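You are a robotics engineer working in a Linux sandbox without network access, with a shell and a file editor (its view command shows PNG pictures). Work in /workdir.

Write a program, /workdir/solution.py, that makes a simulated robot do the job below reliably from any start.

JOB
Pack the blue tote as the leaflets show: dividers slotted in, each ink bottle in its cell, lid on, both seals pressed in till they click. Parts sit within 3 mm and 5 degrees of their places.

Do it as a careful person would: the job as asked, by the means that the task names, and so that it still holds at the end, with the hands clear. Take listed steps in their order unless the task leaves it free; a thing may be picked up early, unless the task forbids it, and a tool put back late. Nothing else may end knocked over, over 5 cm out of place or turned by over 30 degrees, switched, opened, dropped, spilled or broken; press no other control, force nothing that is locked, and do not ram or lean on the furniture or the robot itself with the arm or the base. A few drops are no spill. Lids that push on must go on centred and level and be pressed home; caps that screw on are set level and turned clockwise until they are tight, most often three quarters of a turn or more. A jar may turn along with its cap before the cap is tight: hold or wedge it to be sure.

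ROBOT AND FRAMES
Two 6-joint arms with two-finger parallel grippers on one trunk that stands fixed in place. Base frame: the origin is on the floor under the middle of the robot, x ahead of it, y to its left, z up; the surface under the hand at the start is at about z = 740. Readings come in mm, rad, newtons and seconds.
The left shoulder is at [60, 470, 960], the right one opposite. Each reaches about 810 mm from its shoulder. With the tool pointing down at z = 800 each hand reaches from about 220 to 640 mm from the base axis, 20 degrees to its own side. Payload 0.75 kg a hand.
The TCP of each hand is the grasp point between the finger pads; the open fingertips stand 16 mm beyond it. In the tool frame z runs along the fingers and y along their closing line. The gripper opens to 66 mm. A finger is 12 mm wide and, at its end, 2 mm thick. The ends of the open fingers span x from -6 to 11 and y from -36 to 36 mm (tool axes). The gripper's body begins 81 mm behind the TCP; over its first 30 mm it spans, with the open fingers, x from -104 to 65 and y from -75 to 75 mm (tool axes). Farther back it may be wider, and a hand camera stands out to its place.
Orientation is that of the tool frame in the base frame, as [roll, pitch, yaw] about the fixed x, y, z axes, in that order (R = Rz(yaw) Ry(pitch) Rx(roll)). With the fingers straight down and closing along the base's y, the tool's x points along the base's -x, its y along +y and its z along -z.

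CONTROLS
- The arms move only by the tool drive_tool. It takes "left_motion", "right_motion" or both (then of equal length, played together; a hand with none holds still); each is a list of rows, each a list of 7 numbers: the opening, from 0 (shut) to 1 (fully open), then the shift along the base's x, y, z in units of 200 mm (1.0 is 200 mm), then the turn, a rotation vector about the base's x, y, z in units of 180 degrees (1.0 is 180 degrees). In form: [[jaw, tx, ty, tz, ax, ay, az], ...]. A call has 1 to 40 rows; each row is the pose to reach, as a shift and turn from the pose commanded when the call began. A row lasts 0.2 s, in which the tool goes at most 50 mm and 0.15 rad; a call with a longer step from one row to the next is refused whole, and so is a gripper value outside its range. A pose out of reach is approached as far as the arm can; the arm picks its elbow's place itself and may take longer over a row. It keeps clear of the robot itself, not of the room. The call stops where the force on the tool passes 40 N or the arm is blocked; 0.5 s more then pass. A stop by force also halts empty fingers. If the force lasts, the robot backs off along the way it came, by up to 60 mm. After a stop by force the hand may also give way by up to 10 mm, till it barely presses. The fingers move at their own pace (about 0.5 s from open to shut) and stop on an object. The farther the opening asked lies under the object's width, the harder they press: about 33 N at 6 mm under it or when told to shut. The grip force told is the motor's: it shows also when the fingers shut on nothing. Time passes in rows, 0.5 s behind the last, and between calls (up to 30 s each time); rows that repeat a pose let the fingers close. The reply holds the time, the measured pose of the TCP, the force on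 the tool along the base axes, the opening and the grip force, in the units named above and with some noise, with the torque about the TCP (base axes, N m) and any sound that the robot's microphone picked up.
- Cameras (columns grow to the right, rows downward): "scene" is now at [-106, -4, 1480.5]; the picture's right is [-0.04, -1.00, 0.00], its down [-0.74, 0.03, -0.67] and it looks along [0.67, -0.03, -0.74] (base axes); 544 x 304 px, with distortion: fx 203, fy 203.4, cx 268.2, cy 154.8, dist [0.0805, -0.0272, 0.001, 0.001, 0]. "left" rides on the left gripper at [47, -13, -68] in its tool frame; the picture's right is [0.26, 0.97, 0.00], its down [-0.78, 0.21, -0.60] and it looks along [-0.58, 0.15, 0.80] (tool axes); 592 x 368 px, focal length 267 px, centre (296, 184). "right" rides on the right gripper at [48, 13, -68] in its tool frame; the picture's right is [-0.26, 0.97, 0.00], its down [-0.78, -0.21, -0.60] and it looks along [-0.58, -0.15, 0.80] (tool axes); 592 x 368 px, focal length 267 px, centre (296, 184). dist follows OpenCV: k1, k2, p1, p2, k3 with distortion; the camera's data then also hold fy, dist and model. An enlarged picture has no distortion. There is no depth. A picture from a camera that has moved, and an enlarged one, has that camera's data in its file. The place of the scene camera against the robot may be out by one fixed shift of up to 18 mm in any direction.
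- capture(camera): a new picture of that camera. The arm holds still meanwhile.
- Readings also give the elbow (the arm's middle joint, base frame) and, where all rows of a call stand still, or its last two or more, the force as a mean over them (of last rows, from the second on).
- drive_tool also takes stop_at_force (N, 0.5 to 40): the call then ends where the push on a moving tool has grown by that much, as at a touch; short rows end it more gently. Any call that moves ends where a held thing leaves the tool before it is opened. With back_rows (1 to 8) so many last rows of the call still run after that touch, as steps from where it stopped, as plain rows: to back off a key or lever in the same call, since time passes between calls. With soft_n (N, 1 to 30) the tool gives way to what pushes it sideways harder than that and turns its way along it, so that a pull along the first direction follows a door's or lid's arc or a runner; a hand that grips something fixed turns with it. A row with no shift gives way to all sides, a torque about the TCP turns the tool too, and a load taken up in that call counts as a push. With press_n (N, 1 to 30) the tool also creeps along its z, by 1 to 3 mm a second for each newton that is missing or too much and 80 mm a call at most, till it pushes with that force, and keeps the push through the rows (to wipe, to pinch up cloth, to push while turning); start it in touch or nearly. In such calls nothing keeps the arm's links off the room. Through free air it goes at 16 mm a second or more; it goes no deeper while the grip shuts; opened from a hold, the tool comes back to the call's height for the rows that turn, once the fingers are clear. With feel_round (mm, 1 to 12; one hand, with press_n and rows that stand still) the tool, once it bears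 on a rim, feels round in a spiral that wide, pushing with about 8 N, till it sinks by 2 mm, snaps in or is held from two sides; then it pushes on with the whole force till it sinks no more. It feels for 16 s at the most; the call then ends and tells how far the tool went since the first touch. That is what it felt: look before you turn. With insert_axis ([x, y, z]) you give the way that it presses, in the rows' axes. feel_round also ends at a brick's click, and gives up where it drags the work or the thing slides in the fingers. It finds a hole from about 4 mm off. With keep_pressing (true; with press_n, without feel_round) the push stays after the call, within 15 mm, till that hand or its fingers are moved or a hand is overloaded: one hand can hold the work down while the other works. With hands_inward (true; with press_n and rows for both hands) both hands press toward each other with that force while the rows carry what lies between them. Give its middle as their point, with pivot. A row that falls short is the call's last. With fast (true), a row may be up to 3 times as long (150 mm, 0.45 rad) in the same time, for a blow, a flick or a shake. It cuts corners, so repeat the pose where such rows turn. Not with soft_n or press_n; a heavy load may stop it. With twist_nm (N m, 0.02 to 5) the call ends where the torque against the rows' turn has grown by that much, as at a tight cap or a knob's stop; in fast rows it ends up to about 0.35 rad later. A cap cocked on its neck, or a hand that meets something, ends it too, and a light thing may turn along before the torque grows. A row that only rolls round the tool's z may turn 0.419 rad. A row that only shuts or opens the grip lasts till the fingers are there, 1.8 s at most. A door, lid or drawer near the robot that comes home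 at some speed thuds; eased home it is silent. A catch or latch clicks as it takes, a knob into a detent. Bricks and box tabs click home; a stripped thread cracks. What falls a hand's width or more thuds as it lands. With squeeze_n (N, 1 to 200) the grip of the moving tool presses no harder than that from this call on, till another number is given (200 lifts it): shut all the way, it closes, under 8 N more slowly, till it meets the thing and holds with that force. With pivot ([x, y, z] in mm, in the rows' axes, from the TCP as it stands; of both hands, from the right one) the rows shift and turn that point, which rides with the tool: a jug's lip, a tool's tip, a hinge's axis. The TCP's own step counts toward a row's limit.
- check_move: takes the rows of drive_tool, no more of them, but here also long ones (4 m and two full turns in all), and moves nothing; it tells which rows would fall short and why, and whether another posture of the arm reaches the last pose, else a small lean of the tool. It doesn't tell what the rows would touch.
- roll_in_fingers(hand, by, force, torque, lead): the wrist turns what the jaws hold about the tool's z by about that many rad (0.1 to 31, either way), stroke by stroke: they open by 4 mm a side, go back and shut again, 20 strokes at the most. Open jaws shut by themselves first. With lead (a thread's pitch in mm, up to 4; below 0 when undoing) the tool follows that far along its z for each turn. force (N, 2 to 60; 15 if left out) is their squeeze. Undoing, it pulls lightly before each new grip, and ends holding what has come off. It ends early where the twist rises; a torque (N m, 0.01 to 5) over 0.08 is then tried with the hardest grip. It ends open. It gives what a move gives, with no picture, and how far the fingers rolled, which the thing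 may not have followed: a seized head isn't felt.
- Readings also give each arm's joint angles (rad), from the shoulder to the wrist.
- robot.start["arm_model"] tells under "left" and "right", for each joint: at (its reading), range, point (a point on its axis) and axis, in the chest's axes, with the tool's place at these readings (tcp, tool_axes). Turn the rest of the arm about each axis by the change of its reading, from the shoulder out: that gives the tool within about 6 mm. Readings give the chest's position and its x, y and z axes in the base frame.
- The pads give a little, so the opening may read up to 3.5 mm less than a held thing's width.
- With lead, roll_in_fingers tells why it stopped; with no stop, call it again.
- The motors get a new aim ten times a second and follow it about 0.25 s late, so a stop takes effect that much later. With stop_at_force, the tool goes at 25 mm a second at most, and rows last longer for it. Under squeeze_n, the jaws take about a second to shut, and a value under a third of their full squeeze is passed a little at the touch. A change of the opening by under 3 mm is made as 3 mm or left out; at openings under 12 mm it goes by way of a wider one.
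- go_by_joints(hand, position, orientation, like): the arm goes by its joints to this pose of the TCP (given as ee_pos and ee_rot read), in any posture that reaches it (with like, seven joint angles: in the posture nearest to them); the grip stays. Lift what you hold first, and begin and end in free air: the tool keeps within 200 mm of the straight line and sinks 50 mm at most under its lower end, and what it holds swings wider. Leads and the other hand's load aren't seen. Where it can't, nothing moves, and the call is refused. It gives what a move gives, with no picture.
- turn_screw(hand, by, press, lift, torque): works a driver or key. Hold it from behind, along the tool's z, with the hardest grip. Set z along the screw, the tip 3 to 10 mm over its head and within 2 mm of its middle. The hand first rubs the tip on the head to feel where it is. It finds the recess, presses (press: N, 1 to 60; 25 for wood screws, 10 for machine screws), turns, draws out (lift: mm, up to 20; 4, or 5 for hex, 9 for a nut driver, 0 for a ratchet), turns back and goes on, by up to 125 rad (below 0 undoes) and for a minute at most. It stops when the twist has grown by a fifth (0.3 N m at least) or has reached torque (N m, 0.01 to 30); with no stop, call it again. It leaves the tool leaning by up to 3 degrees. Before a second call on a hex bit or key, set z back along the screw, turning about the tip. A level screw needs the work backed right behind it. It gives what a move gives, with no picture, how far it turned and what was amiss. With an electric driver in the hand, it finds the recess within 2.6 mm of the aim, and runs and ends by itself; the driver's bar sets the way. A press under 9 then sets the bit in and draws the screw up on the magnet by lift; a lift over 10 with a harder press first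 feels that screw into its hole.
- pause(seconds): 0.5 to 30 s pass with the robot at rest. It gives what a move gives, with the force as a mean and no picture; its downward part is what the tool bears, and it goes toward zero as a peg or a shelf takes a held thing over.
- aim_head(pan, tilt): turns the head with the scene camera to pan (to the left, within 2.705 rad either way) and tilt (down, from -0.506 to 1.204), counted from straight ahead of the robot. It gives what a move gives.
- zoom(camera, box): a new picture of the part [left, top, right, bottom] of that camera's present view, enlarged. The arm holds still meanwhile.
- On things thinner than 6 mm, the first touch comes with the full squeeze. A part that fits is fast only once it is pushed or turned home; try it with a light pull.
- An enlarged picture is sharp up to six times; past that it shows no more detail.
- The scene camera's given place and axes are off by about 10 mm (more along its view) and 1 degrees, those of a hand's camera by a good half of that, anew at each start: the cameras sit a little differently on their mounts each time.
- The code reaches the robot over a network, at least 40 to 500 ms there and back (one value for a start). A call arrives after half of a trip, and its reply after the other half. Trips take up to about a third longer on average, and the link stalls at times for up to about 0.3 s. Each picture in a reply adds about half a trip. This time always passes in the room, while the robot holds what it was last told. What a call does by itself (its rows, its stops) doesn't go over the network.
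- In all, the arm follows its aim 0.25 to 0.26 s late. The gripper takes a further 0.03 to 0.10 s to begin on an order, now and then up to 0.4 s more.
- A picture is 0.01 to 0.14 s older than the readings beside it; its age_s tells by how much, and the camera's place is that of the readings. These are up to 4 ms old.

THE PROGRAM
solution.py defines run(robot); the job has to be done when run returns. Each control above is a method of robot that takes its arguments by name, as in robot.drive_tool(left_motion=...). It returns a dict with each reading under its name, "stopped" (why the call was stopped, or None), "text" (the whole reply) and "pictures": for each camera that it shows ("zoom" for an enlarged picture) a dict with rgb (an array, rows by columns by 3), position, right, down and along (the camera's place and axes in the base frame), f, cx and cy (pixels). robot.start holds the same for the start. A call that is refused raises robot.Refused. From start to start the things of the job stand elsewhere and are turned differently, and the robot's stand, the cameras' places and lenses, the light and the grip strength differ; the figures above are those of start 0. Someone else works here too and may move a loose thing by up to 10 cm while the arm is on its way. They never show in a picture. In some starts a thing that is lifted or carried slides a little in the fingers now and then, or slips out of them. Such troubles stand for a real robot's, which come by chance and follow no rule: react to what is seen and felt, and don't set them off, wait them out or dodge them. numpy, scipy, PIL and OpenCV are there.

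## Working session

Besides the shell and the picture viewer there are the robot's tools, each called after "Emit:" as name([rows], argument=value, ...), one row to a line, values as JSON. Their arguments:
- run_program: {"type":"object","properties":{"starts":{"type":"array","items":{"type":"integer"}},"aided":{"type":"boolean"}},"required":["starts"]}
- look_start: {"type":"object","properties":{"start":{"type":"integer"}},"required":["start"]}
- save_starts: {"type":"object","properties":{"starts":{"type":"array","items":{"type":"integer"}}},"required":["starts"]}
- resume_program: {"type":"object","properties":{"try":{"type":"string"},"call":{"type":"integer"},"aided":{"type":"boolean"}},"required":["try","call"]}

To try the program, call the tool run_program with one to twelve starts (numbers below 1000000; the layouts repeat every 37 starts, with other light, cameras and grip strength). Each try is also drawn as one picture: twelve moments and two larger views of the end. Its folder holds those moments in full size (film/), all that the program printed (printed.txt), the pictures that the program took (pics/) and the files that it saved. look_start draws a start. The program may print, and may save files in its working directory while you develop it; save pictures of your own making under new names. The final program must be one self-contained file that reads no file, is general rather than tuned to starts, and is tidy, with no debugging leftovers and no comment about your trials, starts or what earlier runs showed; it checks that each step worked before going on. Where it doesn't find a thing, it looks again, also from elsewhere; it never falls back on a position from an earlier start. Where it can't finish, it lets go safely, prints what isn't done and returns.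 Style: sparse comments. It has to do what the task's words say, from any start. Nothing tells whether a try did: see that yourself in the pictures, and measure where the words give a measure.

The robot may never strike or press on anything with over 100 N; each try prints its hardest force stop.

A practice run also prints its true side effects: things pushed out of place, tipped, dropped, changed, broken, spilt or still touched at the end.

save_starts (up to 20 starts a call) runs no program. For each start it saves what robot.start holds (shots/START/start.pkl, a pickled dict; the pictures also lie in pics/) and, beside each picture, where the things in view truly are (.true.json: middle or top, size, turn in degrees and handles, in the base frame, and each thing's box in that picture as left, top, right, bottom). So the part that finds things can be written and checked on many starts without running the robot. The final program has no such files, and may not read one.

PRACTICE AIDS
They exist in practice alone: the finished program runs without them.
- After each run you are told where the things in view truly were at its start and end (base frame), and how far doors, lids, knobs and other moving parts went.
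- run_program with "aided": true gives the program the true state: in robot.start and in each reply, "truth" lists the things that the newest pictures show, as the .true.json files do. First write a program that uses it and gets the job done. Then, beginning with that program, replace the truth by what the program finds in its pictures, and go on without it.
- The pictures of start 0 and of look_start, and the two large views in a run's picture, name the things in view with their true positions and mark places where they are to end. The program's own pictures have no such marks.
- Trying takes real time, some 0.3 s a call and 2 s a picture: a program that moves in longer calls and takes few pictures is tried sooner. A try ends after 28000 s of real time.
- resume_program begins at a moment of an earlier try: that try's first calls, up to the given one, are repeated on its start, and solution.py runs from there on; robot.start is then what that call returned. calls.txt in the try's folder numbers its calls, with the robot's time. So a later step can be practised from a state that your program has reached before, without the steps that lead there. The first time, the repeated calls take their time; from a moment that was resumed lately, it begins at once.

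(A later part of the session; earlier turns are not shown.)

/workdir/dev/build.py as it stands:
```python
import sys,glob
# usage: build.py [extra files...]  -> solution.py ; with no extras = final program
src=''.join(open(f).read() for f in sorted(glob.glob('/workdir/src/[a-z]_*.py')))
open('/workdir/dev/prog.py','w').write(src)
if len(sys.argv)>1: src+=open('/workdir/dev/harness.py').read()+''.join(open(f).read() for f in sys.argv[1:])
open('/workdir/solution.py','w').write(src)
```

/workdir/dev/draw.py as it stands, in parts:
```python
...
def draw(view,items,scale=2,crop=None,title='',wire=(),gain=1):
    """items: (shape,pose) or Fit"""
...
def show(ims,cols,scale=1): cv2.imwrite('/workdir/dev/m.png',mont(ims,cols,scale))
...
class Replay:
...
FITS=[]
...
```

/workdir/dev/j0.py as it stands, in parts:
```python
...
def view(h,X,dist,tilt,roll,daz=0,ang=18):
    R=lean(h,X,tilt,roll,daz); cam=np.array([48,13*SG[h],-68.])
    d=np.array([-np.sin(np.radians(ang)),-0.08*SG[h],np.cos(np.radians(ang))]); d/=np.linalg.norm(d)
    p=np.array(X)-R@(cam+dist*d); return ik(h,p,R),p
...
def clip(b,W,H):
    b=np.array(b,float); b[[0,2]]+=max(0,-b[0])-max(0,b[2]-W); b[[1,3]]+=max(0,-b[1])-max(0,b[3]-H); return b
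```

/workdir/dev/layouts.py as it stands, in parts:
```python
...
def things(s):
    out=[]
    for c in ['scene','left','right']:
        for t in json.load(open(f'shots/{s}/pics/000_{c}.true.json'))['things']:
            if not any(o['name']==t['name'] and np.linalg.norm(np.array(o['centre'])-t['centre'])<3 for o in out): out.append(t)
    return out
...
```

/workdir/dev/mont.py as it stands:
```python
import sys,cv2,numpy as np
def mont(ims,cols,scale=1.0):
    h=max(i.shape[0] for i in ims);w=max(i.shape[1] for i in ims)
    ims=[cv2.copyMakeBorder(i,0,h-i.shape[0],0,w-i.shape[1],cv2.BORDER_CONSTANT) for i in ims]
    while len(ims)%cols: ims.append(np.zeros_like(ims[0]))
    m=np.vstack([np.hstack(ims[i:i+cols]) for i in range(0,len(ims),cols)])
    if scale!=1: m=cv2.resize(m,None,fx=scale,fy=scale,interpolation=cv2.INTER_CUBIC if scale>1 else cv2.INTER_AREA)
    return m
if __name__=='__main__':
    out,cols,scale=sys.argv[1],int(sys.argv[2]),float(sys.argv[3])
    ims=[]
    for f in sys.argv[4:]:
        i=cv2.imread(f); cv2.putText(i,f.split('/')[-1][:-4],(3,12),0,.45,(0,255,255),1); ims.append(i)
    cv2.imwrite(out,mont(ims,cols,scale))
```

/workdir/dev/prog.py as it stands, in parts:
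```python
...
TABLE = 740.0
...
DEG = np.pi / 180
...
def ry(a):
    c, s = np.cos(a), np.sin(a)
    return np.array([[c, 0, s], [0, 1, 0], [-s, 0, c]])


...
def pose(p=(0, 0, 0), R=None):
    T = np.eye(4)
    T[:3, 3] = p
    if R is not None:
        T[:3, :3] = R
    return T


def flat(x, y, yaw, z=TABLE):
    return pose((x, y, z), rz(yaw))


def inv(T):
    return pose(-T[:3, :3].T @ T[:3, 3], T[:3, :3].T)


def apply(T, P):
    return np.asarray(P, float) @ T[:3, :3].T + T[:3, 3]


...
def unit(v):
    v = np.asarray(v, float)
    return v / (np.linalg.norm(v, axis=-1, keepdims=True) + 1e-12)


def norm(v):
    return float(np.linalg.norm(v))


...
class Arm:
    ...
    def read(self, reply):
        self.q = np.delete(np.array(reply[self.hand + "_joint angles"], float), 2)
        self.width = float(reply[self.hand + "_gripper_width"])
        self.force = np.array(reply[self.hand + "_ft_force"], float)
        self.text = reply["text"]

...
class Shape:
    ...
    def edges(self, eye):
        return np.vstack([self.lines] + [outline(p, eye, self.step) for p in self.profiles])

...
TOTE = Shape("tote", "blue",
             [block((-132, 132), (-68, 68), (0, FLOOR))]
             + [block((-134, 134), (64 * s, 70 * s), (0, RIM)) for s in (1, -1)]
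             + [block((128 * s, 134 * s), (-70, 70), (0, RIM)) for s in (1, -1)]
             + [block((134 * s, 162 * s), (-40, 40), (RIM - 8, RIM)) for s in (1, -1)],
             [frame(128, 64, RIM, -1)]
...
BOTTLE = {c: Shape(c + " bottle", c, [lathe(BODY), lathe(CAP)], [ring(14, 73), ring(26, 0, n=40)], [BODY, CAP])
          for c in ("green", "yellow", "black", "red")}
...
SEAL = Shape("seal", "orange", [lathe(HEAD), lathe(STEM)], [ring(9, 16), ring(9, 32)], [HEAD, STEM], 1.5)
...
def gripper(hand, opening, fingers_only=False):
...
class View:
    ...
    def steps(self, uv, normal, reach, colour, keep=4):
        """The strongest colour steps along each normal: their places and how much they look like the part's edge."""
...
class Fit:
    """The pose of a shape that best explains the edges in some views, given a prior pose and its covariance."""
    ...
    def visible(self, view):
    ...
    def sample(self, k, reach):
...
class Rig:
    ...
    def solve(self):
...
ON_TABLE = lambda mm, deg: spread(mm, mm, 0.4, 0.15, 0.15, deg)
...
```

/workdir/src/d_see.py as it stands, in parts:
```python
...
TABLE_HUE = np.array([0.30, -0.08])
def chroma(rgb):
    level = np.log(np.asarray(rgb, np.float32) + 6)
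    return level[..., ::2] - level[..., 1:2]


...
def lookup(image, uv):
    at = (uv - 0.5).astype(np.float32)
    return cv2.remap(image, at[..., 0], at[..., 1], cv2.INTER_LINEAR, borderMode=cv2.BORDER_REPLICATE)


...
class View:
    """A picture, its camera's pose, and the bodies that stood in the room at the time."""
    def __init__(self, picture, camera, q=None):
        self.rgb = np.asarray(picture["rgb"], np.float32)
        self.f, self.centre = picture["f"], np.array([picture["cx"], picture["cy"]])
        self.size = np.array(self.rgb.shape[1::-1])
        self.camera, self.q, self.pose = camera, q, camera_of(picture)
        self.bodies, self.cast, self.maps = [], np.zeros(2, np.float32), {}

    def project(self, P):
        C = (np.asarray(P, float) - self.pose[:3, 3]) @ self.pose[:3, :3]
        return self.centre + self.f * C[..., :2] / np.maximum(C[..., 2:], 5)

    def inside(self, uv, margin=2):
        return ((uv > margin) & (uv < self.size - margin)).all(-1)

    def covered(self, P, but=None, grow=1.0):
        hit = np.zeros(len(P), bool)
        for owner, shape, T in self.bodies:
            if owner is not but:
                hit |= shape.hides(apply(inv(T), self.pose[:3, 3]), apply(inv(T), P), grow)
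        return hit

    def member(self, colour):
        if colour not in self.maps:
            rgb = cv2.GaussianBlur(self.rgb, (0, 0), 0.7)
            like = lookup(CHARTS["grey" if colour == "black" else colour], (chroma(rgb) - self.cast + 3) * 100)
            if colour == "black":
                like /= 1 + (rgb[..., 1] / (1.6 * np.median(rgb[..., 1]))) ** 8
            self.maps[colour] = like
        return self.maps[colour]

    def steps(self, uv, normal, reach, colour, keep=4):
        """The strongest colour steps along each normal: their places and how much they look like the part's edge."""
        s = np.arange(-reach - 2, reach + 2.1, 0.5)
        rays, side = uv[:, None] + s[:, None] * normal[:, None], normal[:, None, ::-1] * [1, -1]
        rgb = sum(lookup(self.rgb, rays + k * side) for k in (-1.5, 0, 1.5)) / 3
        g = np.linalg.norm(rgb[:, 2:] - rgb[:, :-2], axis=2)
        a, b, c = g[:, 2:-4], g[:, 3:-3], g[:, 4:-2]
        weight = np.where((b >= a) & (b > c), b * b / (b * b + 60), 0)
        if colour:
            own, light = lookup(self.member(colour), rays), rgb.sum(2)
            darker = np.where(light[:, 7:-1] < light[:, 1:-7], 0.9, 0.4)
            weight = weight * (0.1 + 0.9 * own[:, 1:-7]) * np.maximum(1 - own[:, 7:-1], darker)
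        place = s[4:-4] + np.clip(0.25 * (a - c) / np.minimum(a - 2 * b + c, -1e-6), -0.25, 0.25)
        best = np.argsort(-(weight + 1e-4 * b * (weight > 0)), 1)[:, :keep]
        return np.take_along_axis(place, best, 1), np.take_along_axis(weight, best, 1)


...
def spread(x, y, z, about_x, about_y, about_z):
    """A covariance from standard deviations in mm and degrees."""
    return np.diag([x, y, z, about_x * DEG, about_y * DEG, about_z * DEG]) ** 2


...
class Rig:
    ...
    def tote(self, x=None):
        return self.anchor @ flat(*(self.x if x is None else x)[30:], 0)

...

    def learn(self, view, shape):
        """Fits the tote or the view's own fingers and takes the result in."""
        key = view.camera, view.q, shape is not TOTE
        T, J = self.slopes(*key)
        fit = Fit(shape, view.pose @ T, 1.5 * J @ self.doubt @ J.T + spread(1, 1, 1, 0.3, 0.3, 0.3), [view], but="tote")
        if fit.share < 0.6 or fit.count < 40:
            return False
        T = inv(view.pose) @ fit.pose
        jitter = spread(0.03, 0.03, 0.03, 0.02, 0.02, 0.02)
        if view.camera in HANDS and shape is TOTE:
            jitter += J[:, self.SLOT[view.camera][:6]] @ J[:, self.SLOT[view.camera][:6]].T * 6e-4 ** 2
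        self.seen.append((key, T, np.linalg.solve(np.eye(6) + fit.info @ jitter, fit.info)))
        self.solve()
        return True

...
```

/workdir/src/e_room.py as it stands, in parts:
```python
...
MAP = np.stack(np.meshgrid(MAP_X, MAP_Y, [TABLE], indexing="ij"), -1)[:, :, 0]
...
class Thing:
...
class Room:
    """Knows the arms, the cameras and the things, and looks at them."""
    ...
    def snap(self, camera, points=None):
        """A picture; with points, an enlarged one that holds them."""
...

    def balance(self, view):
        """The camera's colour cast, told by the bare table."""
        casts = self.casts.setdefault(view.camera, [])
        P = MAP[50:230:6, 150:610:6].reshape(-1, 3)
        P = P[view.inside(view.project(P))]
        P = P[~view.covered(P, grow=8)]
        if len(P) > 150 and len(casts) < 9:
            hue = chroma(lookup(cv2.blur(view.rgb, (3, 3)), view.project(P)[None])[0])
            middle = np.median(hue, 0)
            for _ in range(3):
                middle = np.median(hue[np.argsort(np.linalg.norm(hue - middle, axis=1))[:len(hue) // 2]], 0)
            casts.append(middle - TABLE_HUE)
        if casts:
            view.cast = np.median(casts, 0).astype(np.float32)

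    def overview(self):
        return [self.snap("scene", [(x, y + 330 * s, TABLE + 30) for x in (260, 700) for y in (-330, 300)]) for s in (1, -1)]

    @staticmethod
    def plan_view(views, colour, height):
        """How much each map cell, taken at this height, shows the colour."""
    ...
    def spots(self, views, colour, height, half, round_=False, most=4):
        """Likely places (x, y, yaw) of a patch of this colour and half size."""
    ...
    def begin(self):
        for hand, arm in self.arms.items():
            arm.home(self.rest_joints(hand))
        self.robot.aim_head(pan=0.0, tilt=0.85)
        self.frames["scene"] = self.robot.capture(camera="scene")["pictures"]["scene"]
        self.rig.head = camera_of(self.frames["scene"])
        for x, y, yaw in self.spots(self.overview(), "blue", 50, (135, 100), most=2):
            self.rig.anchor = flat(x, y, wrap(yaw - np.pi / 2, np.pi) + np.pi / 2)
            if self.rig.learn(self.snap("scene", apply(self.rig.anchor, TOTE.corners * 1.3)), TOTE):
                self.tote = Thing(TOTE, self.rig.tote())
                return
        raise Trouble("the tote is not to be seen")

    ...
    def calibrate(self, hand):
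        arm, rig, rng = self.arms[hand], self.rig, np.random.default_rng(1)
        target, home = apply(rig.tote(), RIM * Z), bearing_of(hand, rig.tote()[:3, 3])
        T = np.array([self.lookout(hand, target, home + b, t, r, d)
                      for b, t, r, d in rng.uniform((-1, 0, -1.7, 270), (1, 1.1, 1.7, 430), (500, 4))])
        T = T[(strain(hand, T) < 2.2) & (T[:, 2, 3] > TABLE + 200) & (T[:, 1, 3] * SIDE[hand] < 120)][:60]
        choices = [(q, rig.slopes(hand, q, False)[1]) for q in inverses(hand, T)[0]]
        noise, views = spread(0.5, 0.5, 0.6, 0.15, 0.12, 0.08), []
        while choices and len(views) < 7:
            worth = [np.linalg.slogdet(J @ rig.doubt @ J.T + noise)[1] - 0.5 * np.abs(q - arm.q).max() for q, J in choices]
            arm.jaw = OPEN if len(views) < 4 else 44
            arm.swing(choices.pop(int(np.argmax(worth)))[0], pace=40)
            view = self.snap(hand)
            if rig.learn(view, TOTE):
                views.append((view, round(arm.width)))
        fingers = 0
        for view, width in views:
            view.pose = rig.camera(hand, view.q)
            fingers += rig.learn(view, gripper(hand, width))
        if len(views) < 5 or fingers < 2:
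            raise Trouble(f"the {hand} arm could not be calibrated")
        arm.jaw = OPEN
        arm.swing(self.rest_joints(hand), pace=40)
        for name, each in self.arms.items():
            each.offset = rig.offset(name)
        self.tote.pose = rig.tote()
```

View /workdir/dev/m.png

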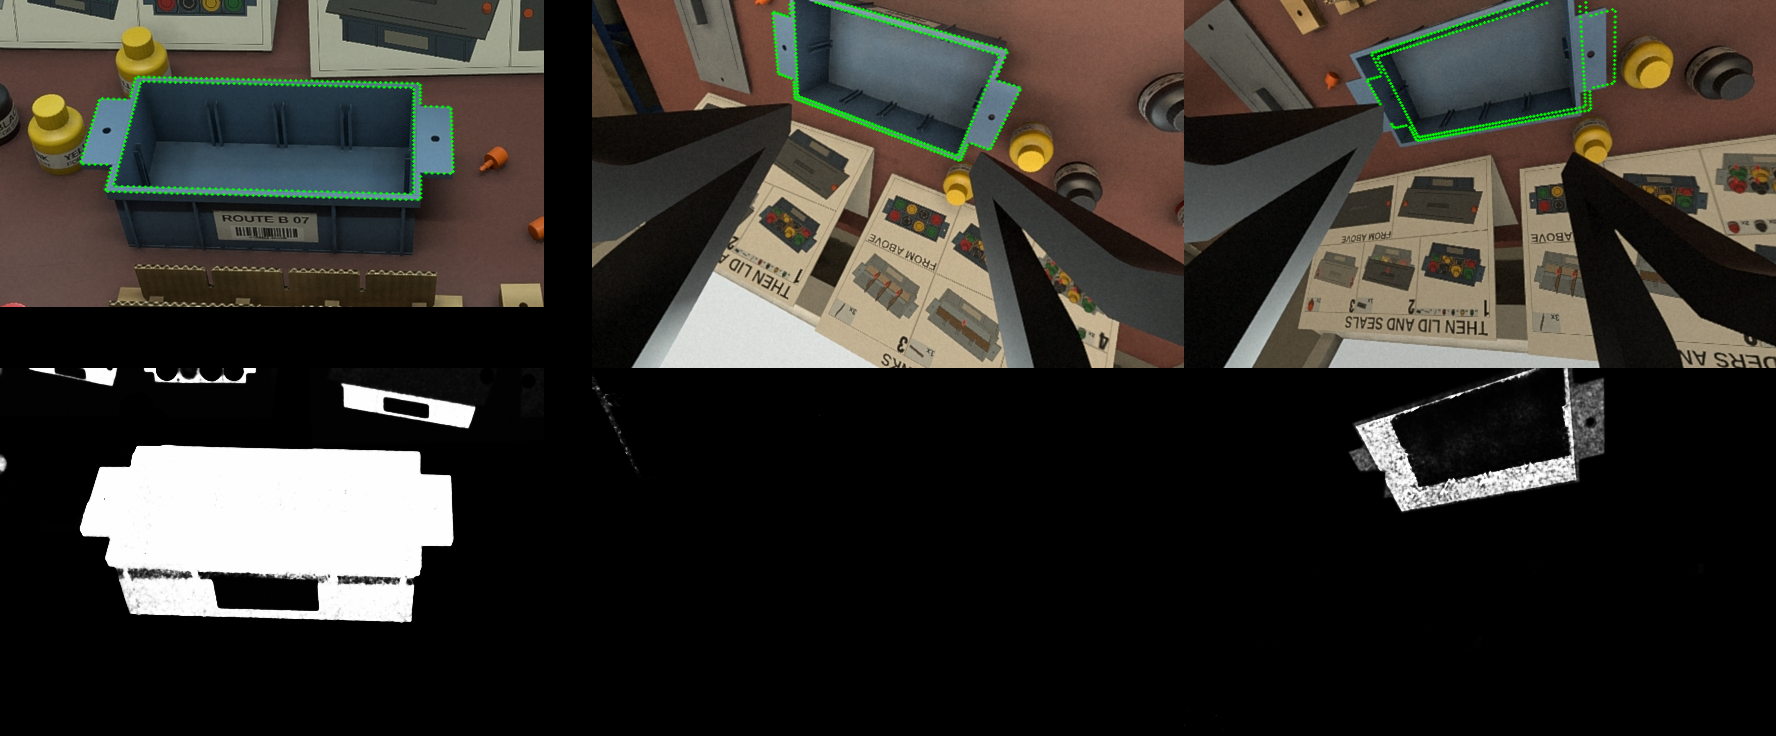

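```bash
cd /workdir; python - <<'E'
s=open('src/e_room.py').read()
a=s.index('    def balance'); b=s.index('    def overview')
s=s[:a]+'''    def balance(self, view):
        """The camera's colour cast and the picture's brightness, told by the bare table."""
        casts = self.casts.setdefault(view.camera, [])
        P = MAP[40:240:5, 130:630:5].reshape(-1, 3)
        P = P[view.inside(view.project(P))]
        P = P[~view.covered(P, grow=8)]
        if len(P) > 40:
            rgb = lookup(cv2.blur(view.rgb, (3, 3)), view.project(P)[None])[0]
            hue, middle = chroma(rgb), TABLE_HUE + (np.median(casts, 0) if casts else 0)
            for width in (0.25, 0.15, 0.1, 0.08):
                bare = np.linalg.norm(hue - middle, axis=1) < width
                middle = np.median(hue[bare], 0) if bare.any() else middle
            if bare.mean() > 0.3:
                view.level = np.median(rgb[bare, 0])
                if bare.sum() > 150:
                    casts.append(middle - TABLE_HUE)
        if casts:
            view.cast = np.median(casts, 0).astype(np.float32)

'''+s[b:]
s=s.replace('''                self.tote = Thing(TOTE, self.rig.tote())
''','''                self.tote = Thing(TOTE, self.rig.tote())
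                self.things.append(self.tote)
''')
s=s.replace("rig.learn(view, TOTE)","rig.learn(view, self.tote)").replace("fingers += rig.learn(view, gripper(hand, width))","fingers += rig.learn(view, Thing(gripper(hand, width), None))")
s=s.replace('''            if self.rig.learn(self.snap("scene", apply(self.rig.anchor, TOTE.corners * 1.3)), TOTE):
                self.tote = Thing(TOTE, self.rig.tote())
''','''            self.tote = Thing(TOTE, self.rig.anchor)
            if self.rig.learn(self.snap("scene", apply(self.rig.anchor, TOTE.corners * 1.3)), self.tote):
''')
s=s.replace("while choices and len(views) < 7:","while len(choices) > spare and len(views) < 7:").replace("        noise, views = spread(0.5, 0.5, 0.6, 0.15, 0.12, 0.08), []","        noise, views, spare = spread(0.5, 0.5, 0.6, 0.15, 0.12, 0.08), [], max(0, len(choices) - 14)")
open('src/e_room.py','w').write(s)
s=open('src/d_see.py').read()
s=s.replace("like /= 1 + (rgb[..., 1] / (1.6 * np.median(rgb[..., 1]))) ** 8","like /= 1 + (rgb[..., 0] / (1.25 * self.level)) ** 8")
s=s.replace("        self.bodies, self.cast, self.maps = [], np.zeros(2, np.float32), {}","        self.bodies, self.cast, self.level, self.maps = [], np.zeros(2, np.float32), 160.0, {}")
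s=s.replace("(0.1 + 0.9 * own[:, 1:-7])","(0.1 + 0.9 * np.sqrt(own[:, 1:-7]))")
s=s.replace('''    def learn(self, view, shape):
        """Fits the tote or the view's own fingers and takes the result in."""
''','''    def learn(self, view, thing):
        """Fits the tote or the view's own fingers and takes the result in."""
        shape = thing.shape
''').replace('but="tote")','thing)')
open('src/d_see.py','w').write(s)
E
sed -i '/room.things.append(room.tote)/d' dev/x_close.py
python dev/build.py dev/x_close.py; cat > dev/t.py <<'E'
from draw import *
for run in('016_start40','016_start43'):
    R=Replay(run,36); room=Room(R); FITS.clear()
    try: room.begin(); room.calibrate('left')
    except End as e: print(e)
    print([(f.count,round(f.share,2)) for f in FITS],np.array(room.casts['left']).T)
for f,C,tr,m,S in pickle.load(open('dev/colstat.pkl','rb')):
    L=pickle.load(open(f,'rb')); room=Room.__new__(Room); room.casts={}; V=[]
    for p in L[1:3]:
        v=View(p,'scene'); v.pose=C; room.balance(v); V.append(v)
    T=[t for t in tr if 'black' in t['name']]; print([int(min(np.hypot(*(np.array(s[:2])-t['centre'][:2])) for t in T)) for s in room.spots(V,'black',52,(26,26),True)],end='')
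E
python dev/t.py
```

```text
(12, 'drive_tool')
[(338, 1.0), (315, 1.0), (294, 0.97)] [[ 0.06  0.11]
 [-0.1  -0.11]]
(12, 'drive_tool')
[(338, 1.0), (256, 1.0), (271, 0.97)] [[0.01]
 [0.08]]
[7, 8, 610, 633][7, 9, 802, 659][597, 1, 1019, 756][1, 3, 612, 694][301, 507, 799, 697][3, 475, 672, 592][6, 3, 343, 554][7, 13, 481, 615][4, 576, 383, 895][3, 4, 642, 978][8, 2, 298, 457][5, 5, 789, 658]
```

Emit:
run_program(starts=[40,43], aided=true)

```text
start 40: the program ran to its end; ended at 155 s after 71 calls; force stops 0; side effects: none; picture: runs/017_start40/film.png
truly, at the start (base frame, mm): blue tote middle [483.0, 61.0, 783.0], turned -93.0 degrees; long divider middle [354.0, 44.0, 774.0], turned -93.0 degrees; short divider middle [322.0, 124.0, 774.0], turned -93.0 degrees; short divider middle [315.0, -32.0, 774.0], turned -93.0 degrees; short divider middle [286.0, 126.0, 774.0], turned -93.0 degrees; red ink bottle middle [303.0, 257.0, 776.0], turned -96.0 degrees; black ink bottle middle [445.0, 382.0, 776.0], turned -103.0 degrees; yellow ink bottle middle [632.0, 202.0, 776.0], turned 176.0 degrees; green ink bottle middle [318.0, 463.0, 776.0], turned 171.0 degrees; green ink bottle middle [476.0, 493.0, 776.0], turned 122.0 degrees; yellow ink bottle middle [537.0, 272.0, 776.0], turned 96.0 degrees; black ink bottle middle [574.0, 351.0, 776.0], turned -75.0 degrees; red ink bottle middle [565.0, 503.0, 776.0], turned -18.0 degrees; grey tote lid middle [449.0, -331.0, 757.0], turned 2.0 degrees; orange seal middle [513.0, -147.0, 749.0], turned -47.0 degrees; orange seal middle [435.0, -190.0, 749.0], turned 122.0 degrees
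truly, at the end (base frame, mm): blue tote middle [483.0, 61.0, 783.0], turned -93.0 degrees; long divider middle [354.0, 44.0, 774.0], turned -93.0 degrees; short divider middle [322.0, 124.0, 774.0], turned -93.0 degrees; short divider middle [315.0, -32.0, 774.0], turned -93.0 degrees; short divider middle [286.0, 126.0, 774.0], turned -93.0 degrees; red ink bottle middle [303.0, 257.0, 776.0], turned -96.0 degrees; black ink bottle middle [445.0, 382.0, 776.0], turned -103.0 degrees; yellow ink bottle middle [632.0, 202.0, 776.0], turned 176.0 degrees; green ink bottle middle [318.0, 463.0, 776.0], turned 171.0 degrees; green ink bottle middle [476.0, 493.0, 776.0], turned 122.0 degrees; yellow ink bottle middle [537.0, 272.0, 776.0], turned 96.0 degrees; black ink bottle middle [574.0, 351.0, 776.0], turned -75.0 degrees; red ink bottle middle [565.0, 503.0, 776.0], turned -18.0 degrees; grey tote lid middle [449.0, -331.0, 757.0], turned 2.0 degrees; orange seal middle [435.0, -190.0, 749.0], turned 122.0 degrees; seal holder middle [315.0, -155.0, 751.0], turned -90.0 degrees
[ 0.  2.  1.  4.  2.  2.  4.  2.  1.  3.  3.  4.  2.  2.  1.  6. 16. 10.  2.  6. 12. 24.  1.  1.  3.  2.  2.  1.  1.] 104.8

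start 43: the program ran to its end; ended at 157 s after 72 calls; force stops 0; side effects: none; picture: runs/017_start43/film.png
truly, at the start (base frame, mm): blue tote middle [528.0, -9.0, 783.0], turned 91.0 degrees; long divider middle [355.0, -8.0, 774.0], turned -92.0 degrees; short divider middle [322.0, 72.0, 774.0], turned -92.0 degrees; short divider middle [315.0, -84.0, 774.0], turned -92.0 degrees; short divider middle [286.0, 73.0, 774.0], turned -92.0 degrees; red ink bottle middle [592.0, 207.0, 776.0], turned -50.0 degrees; black ink bottle middle [422.0, 235.0, 776.0], turned 96.0 degrees; yellow ink bottle middle [510.0, 196.0, 776.0], turned -90.0 degrees; green ink bottle middle [597.0, 303.0, 776.0], turned -153.0 degrees; green ink bottle middle [595.0, 399.0, 776.0], turned 83.0 degrees; yellow ink bottle middle [503.0, 443.0, 776.0], turned -77.0 degrees; black ink bottle middle [340.0, 217.0, 776.0], turned -90.0 degrees; red ink bottle middle [367.0, 316.0, 776.0], turned -66.0 degrees; grey tote lid middle [444.0, -360.0, 757.0], turned 177.0 degrees; orange seal middle [430.0, -249.0, 749.0], turned 25.0 degrees; orange seal middle [517.0, -226.0, 749.0], turned -173.0 degrees
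truly, at the end (base frame, mm): blue tote middle [528.0, -9.0, 783.0], turned 91.0 degrees; long divider middle [355.0, -8.0, 774.0], turned -92.0 degrees; short divider middle [322.0, 72.0, 774.0], turned -92.0 degrees; short divider middle [315.0, -84.0, 774.0], turned -92.0 degrees; short divider middle [286.0, 73.0, 774.0], turned -92.0 degrees; red ink bottle middle [592.0, 207.0, 776.0], turned -50.0 degrees; black ink bottle middle [422.0, 235.0, 776.0], turned 96.0 degrees; yellow ink bottle middle [510.0, 196.0, 776.0], turned -90.0 degrees; green ink bottle middle [597.0, 303.0, 776.0], turned -153.0 degrees; green ink bottle middle [595.0, 399.0, 776.0], turned 83.0 degrees; yellow ink bottle middle [503.0, 443.0, 776.0], turned -77.0 degrees; black ink bottle middle [340.0, 217.0, 776.0], turned -90.0 degrees; red ink bottle middle [367.0, 316.0, 776.0], turned -66.0 degrees; grey tote lid middle [444.0, -360.0, 757.0], turned 177.0 degrees; orange seal middle [430.0, -249.0, 749.0], turned 25.0 degrees; orange seal middle [517.0, -226.0, 749.0], turned -173.0 degrees
[ 0.  4.  6.  2.  3.  8.  2.  2.  2.  3. 13.  6.  0.  4.  2.  8.  2.  0.  4.  2.  1.  3.  3.  5.  4.  2.  1.  2.  4.] 106.7
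```

```bash
cd /workdir; cat > dev/t.py <<'E'
from draw import *
V,tr,x,T,casts=pickle.load(open('runs/017_start43/out.pkl','rb')); print([(i,t) for i,(t,v) in enumerate(V)],T[:3,3])
show([draw(v,[],1,title=str(i)) for i,(t,v) in enumerate(V) if i>1][:24],4,.75)
E
python dev/t.py
```

```text
[(0, 'over'), (1, 'over'), (2, 'green'), (3, 'yellow'), (4, 'black'), (5, 'black'), (6, 'red'), (7, 'red'), (8, 'rack'), (9, 'rack'), (10, 'rack'), (11, 'lid'), (12, 'lid'), (13, 'lid'), (14, 'lid'), (15, 'seal'), (16, 'seal'), (17, 'seal'), (18, 'seal'), (19, 'tote'), (20, 'tote')] [529.09  -6.13 740.  ]
```

View /workdir/dev/m.png

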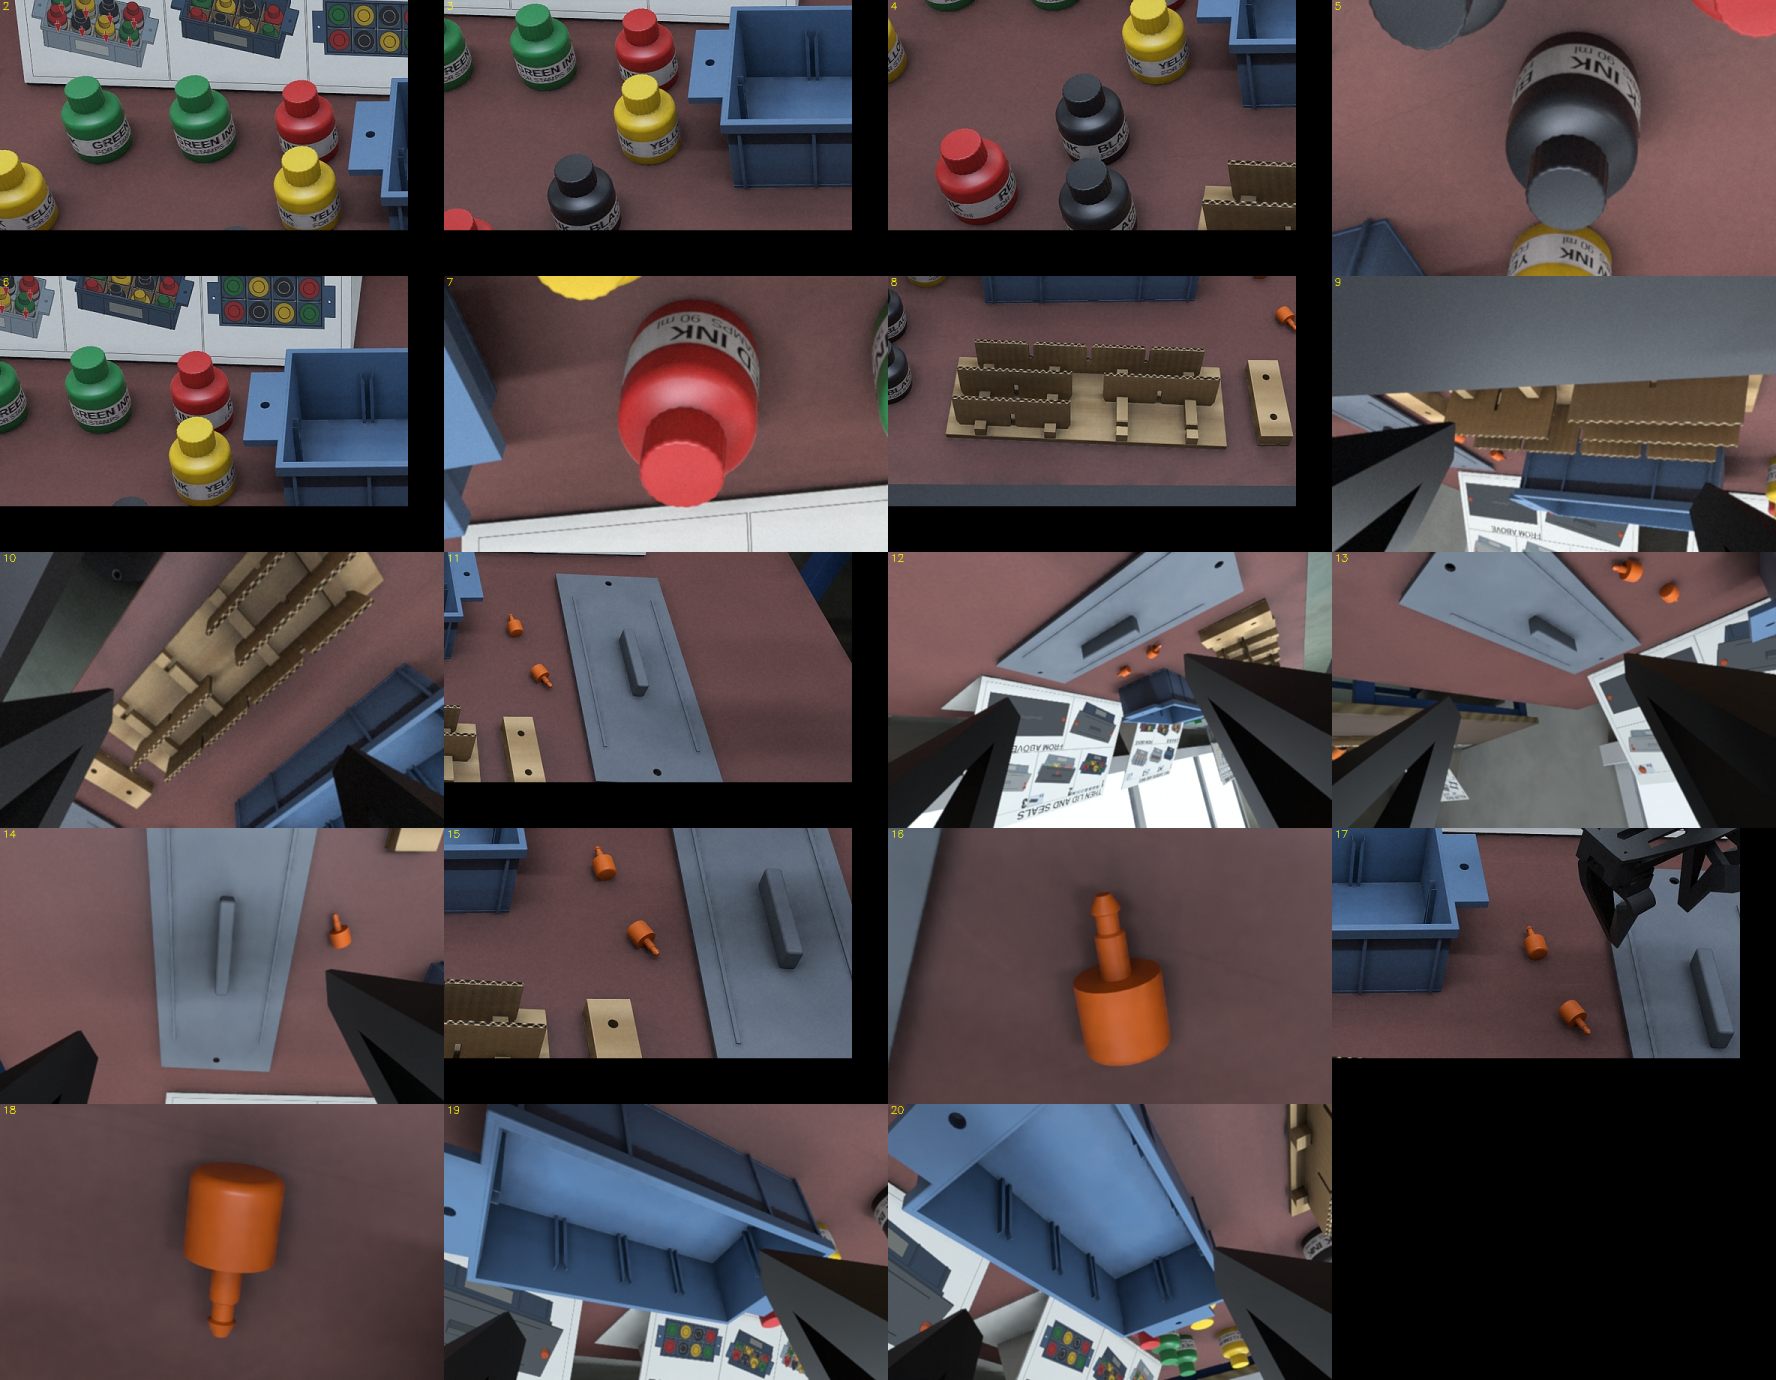

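```bash
cd /workdir; cat >> dev/draw.py <<'E'
def rect(view,T,u,v,ur,vr,s=6,grid=10,title='',gain=1.3,o=(0,0,0)):
    """rectify onto plane o+a*u+b*v in frame T"""
    a=np.arange(ur[0],ur[1],1/s)+.5/s; b=np.arange(vr[1],vr[0],-1/s)-.5/s
    P=apply(T,np.array(o)+a[None,:,None]*np.array(u,float)+b[:,None,None]*np.array(v,float))
    at=(view.project(P)-.5).astype(np.float32); im=np.clip(cv2.remap(view.rgb,at[...,0],at[...,1],cv2.INTER_CUBIC)[:,:,::-1]*gain,0,255).astype(np.uint8).copy()
    for x in np.arange(np.ceil(ur[0]/grid)*grid,ur[1],grid):
        for y in np.arange(np.ceil(vr[0]/grid)*grid,vr[1],grid): cv2.circle(im,(int((x-ur[0])*s),int((vr[1]-y)*s)),1,(255,255,255),-1)
        if round(x/grid)%2==0: cv2.putText(im,'%d'%x,(int((x-ur[0])*s)-8,im.shape[0]-3),0,.35,(0,255,255))
    for y in np.arange(np.ceil(vr[0]/grid)*grid,vr[1],grid): cv2.putText(im,'%d'%y,(0,int((vr[1]-y)*s)+4),0,.35,(0,255,255))
    cv2.putText(im,title,(30,12),0,.45,(0,255,255),1); return im
def lying(x,y,yaw): return flat(x,y,yaw,TABLE+9)@pose(R=ry(-np.pi/2))@pose((0,0,-16))
def tune(make,p0,inst,iters=5,free=None,sig=3.):
    """make(p)->shape; inst: list of [pose,doubt,views]"""
    p=np.array(p0,float); free=list(range(len(p))) if free is None else free
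    for it in range(iters):
        sh=make(p); H=np.eye(len(free))/sig**2; g=(np.array(p0)-p)[free]/sig**2; res=[]
        alts=[make(p+1e-3*np.eye(len(p))[i]) for i in free]
        for I in inst:
            f=Fit(sh,I[0],I[1],I[2],I[3] if len(I)>3 else None); A=[];b=[];w=[]
            for k,v in enumerate(I[2]):
                eye=apply(inv(f.pose),v.pose[:3,3]); E=sh.edges(eye); Ev=f.visible(v); r=f.sample(k,0)
                if r is None: continue
                idx=[np.argmin(np.abs(E-e).sum(1)) for e in Ev]; at=lambda P:v.project(apply(f.pose,P)); uv=at(Ev[:,:3])
                n=unit(at(Ev[:,:3]+.1*Ev[:,3:6])-uv)[:,::-1]*[1,-1]; n*=np.where(((at(Ev[:,:3]+.1*Ev[:,6:])-uv)*n).sum(1)<0,-1,1)[:,None]
                Es=[a.edges(eye) for a in alts]
                if any(len(e)!=len(E) for e in Es): continue
                Jp=np.array([((at(e[idx,:3])-uv)*n).sum(1)/1e-3 for e in Es]).T
                px=v.f/norm(eye); pl,wt=v.steps(uv,n,int(3+2*px),sh.colour); sg=max(1,px*(1.5 if it<2 else .7)); like=wt*np.exp(-.5*(pl/sg)**2); j=like.argmax(1); rr=np.arange(len(j))
                A.append(np.c_[Jp,r[0]@f.root]); b.append(pl[rr,j]); w.append(like[rr,j]*4)
            if not A: continue
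            A=np.vstack(A);b=np.concatenate(b);w=np.concatenate(w); M=(A.T*w)@A; m=A.T@(w*b); n=len(free); Mi=np.linalg.inv(M[n:,n:]+np.eye(6)*8)
            H+=M[:n,:n]-M[:n,n:]@Mi@M[n:,:n]; g+=m[:n]-M[:n,n:]@Mi@m[n:]; res.append(f)
        p[free]+=np.linalg.solve(H,g)
    print(p,'\n sd',np.sqrt(np.diag(np.linalg.inv(H))),[round(f.share,2) for f in res]); return p,res
D={s:pickle.load(open(f'/workdir/runs/017_start{s}/out.pkl','rb')) for s in (40,43)} if 'D017' in sys.argv else None
E
cat > dev/t.py <<'E'
import sys; sys.argv.append('D017')
from draw import *
V,tr,x,TT,casts=D[43]; V=[v for t,v in V]; print([t for t,v in D[40][0]])
ims=[]
for c,idx,p in(('red',[7,6],(592,210)),('black',[5,4],(422,238))):
    f=Fit(BOTTLE[c],flat(*p,0),ON_TABLE(4,0),[V[i] for i in idx]); print(f.pose[:3,3],f.share)
    v=V[idx[0]]; d=unit((v.pose[:3,3]-f.pose[:3,3])*[1,1,0]); ims.append(rect(v,f.pose,np.cross(Z,d),Z,(-35,35),(-25,100),4,5)); ims.append(rect(v,f.pose,np.cross(Z,d),Z,(-35,35),(-25,100),4,5,o=d*26)); ims.append(rect(v,f.pose,np.cross(Z,d),Z,(-35,35),(-25,100),4,5,o=d*14))
top=mont(ims,6); ims=[]
for idx,p in(([16,15],(430,-246,25)),([18,17],(517,-223,-173))):
    f=max((Fit(SEAL,lying(p[0],p[1],p[2]*DEG+k*np.pi),spread(.5,4,4,5,.5,0),[V[i] for i in idx]) for k in(0,1)),key=lambda f:f.count); print(f.pose[:3,3],f.pose[:3,2],f.share)
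    v=V[idx[0]]; d=apply(inv(f.pose),v.pose[:3,3]); print(d); d=unit(d*[1,1,0]); ims.append(rect(v,f.pose,np.cross(Z,d),Z,(-14,14),(-6,38),11,2))
print(V[9].pose,V[8].pose)
ims.append(rect(V[20],TT,X,Z,(-80,80),(-10,95),4.5,10,o=(0,-64,0)))
show([top,np.hstack([cv2.copyMakeBorder(i,0,490-i.shape[0],0,0,0) for i in ims])],1)
E
python dev/t.py
```

```text
['over', 'over', 'green', 'yellow', 'black', 'black', 'red', 'red', 'rack', 'rack', 'rack', 'lid', 'lid', 'lid', 'lid', 'seal', 'seal', 'seal', 'seal', 'tote', 'tote']
[591.23 211.29 740.05] 0.4888888888888889
[420.87 238.28 739.95] 0.5977653631284916
[ 417.07 -253.63  749.58] [0.9  0.44 0.  ] 0.6225165562913907
[220.42 -11.32 -55.6 ]
[ 535.02 -220.76  749.46] [-0.99 -0.13 -0.  ] 0.625
[218.96 -10.59  91.01]
[[  0.38   0.2    0.9   58.1 ]
 [  0.91   0.11  -0.41 132.07]
 [ -0.18   0.97  -0.14 908.74]
 [  0.     0.     0.     1.  ]] [[   0.01   -0.75    0.66 -128.65]
 [  -1.     -0.01    0.      5.32]
 [   0.01   -0.66   -0.75 1481.13]
 [   0.      0.      0.      1.  ]]
```

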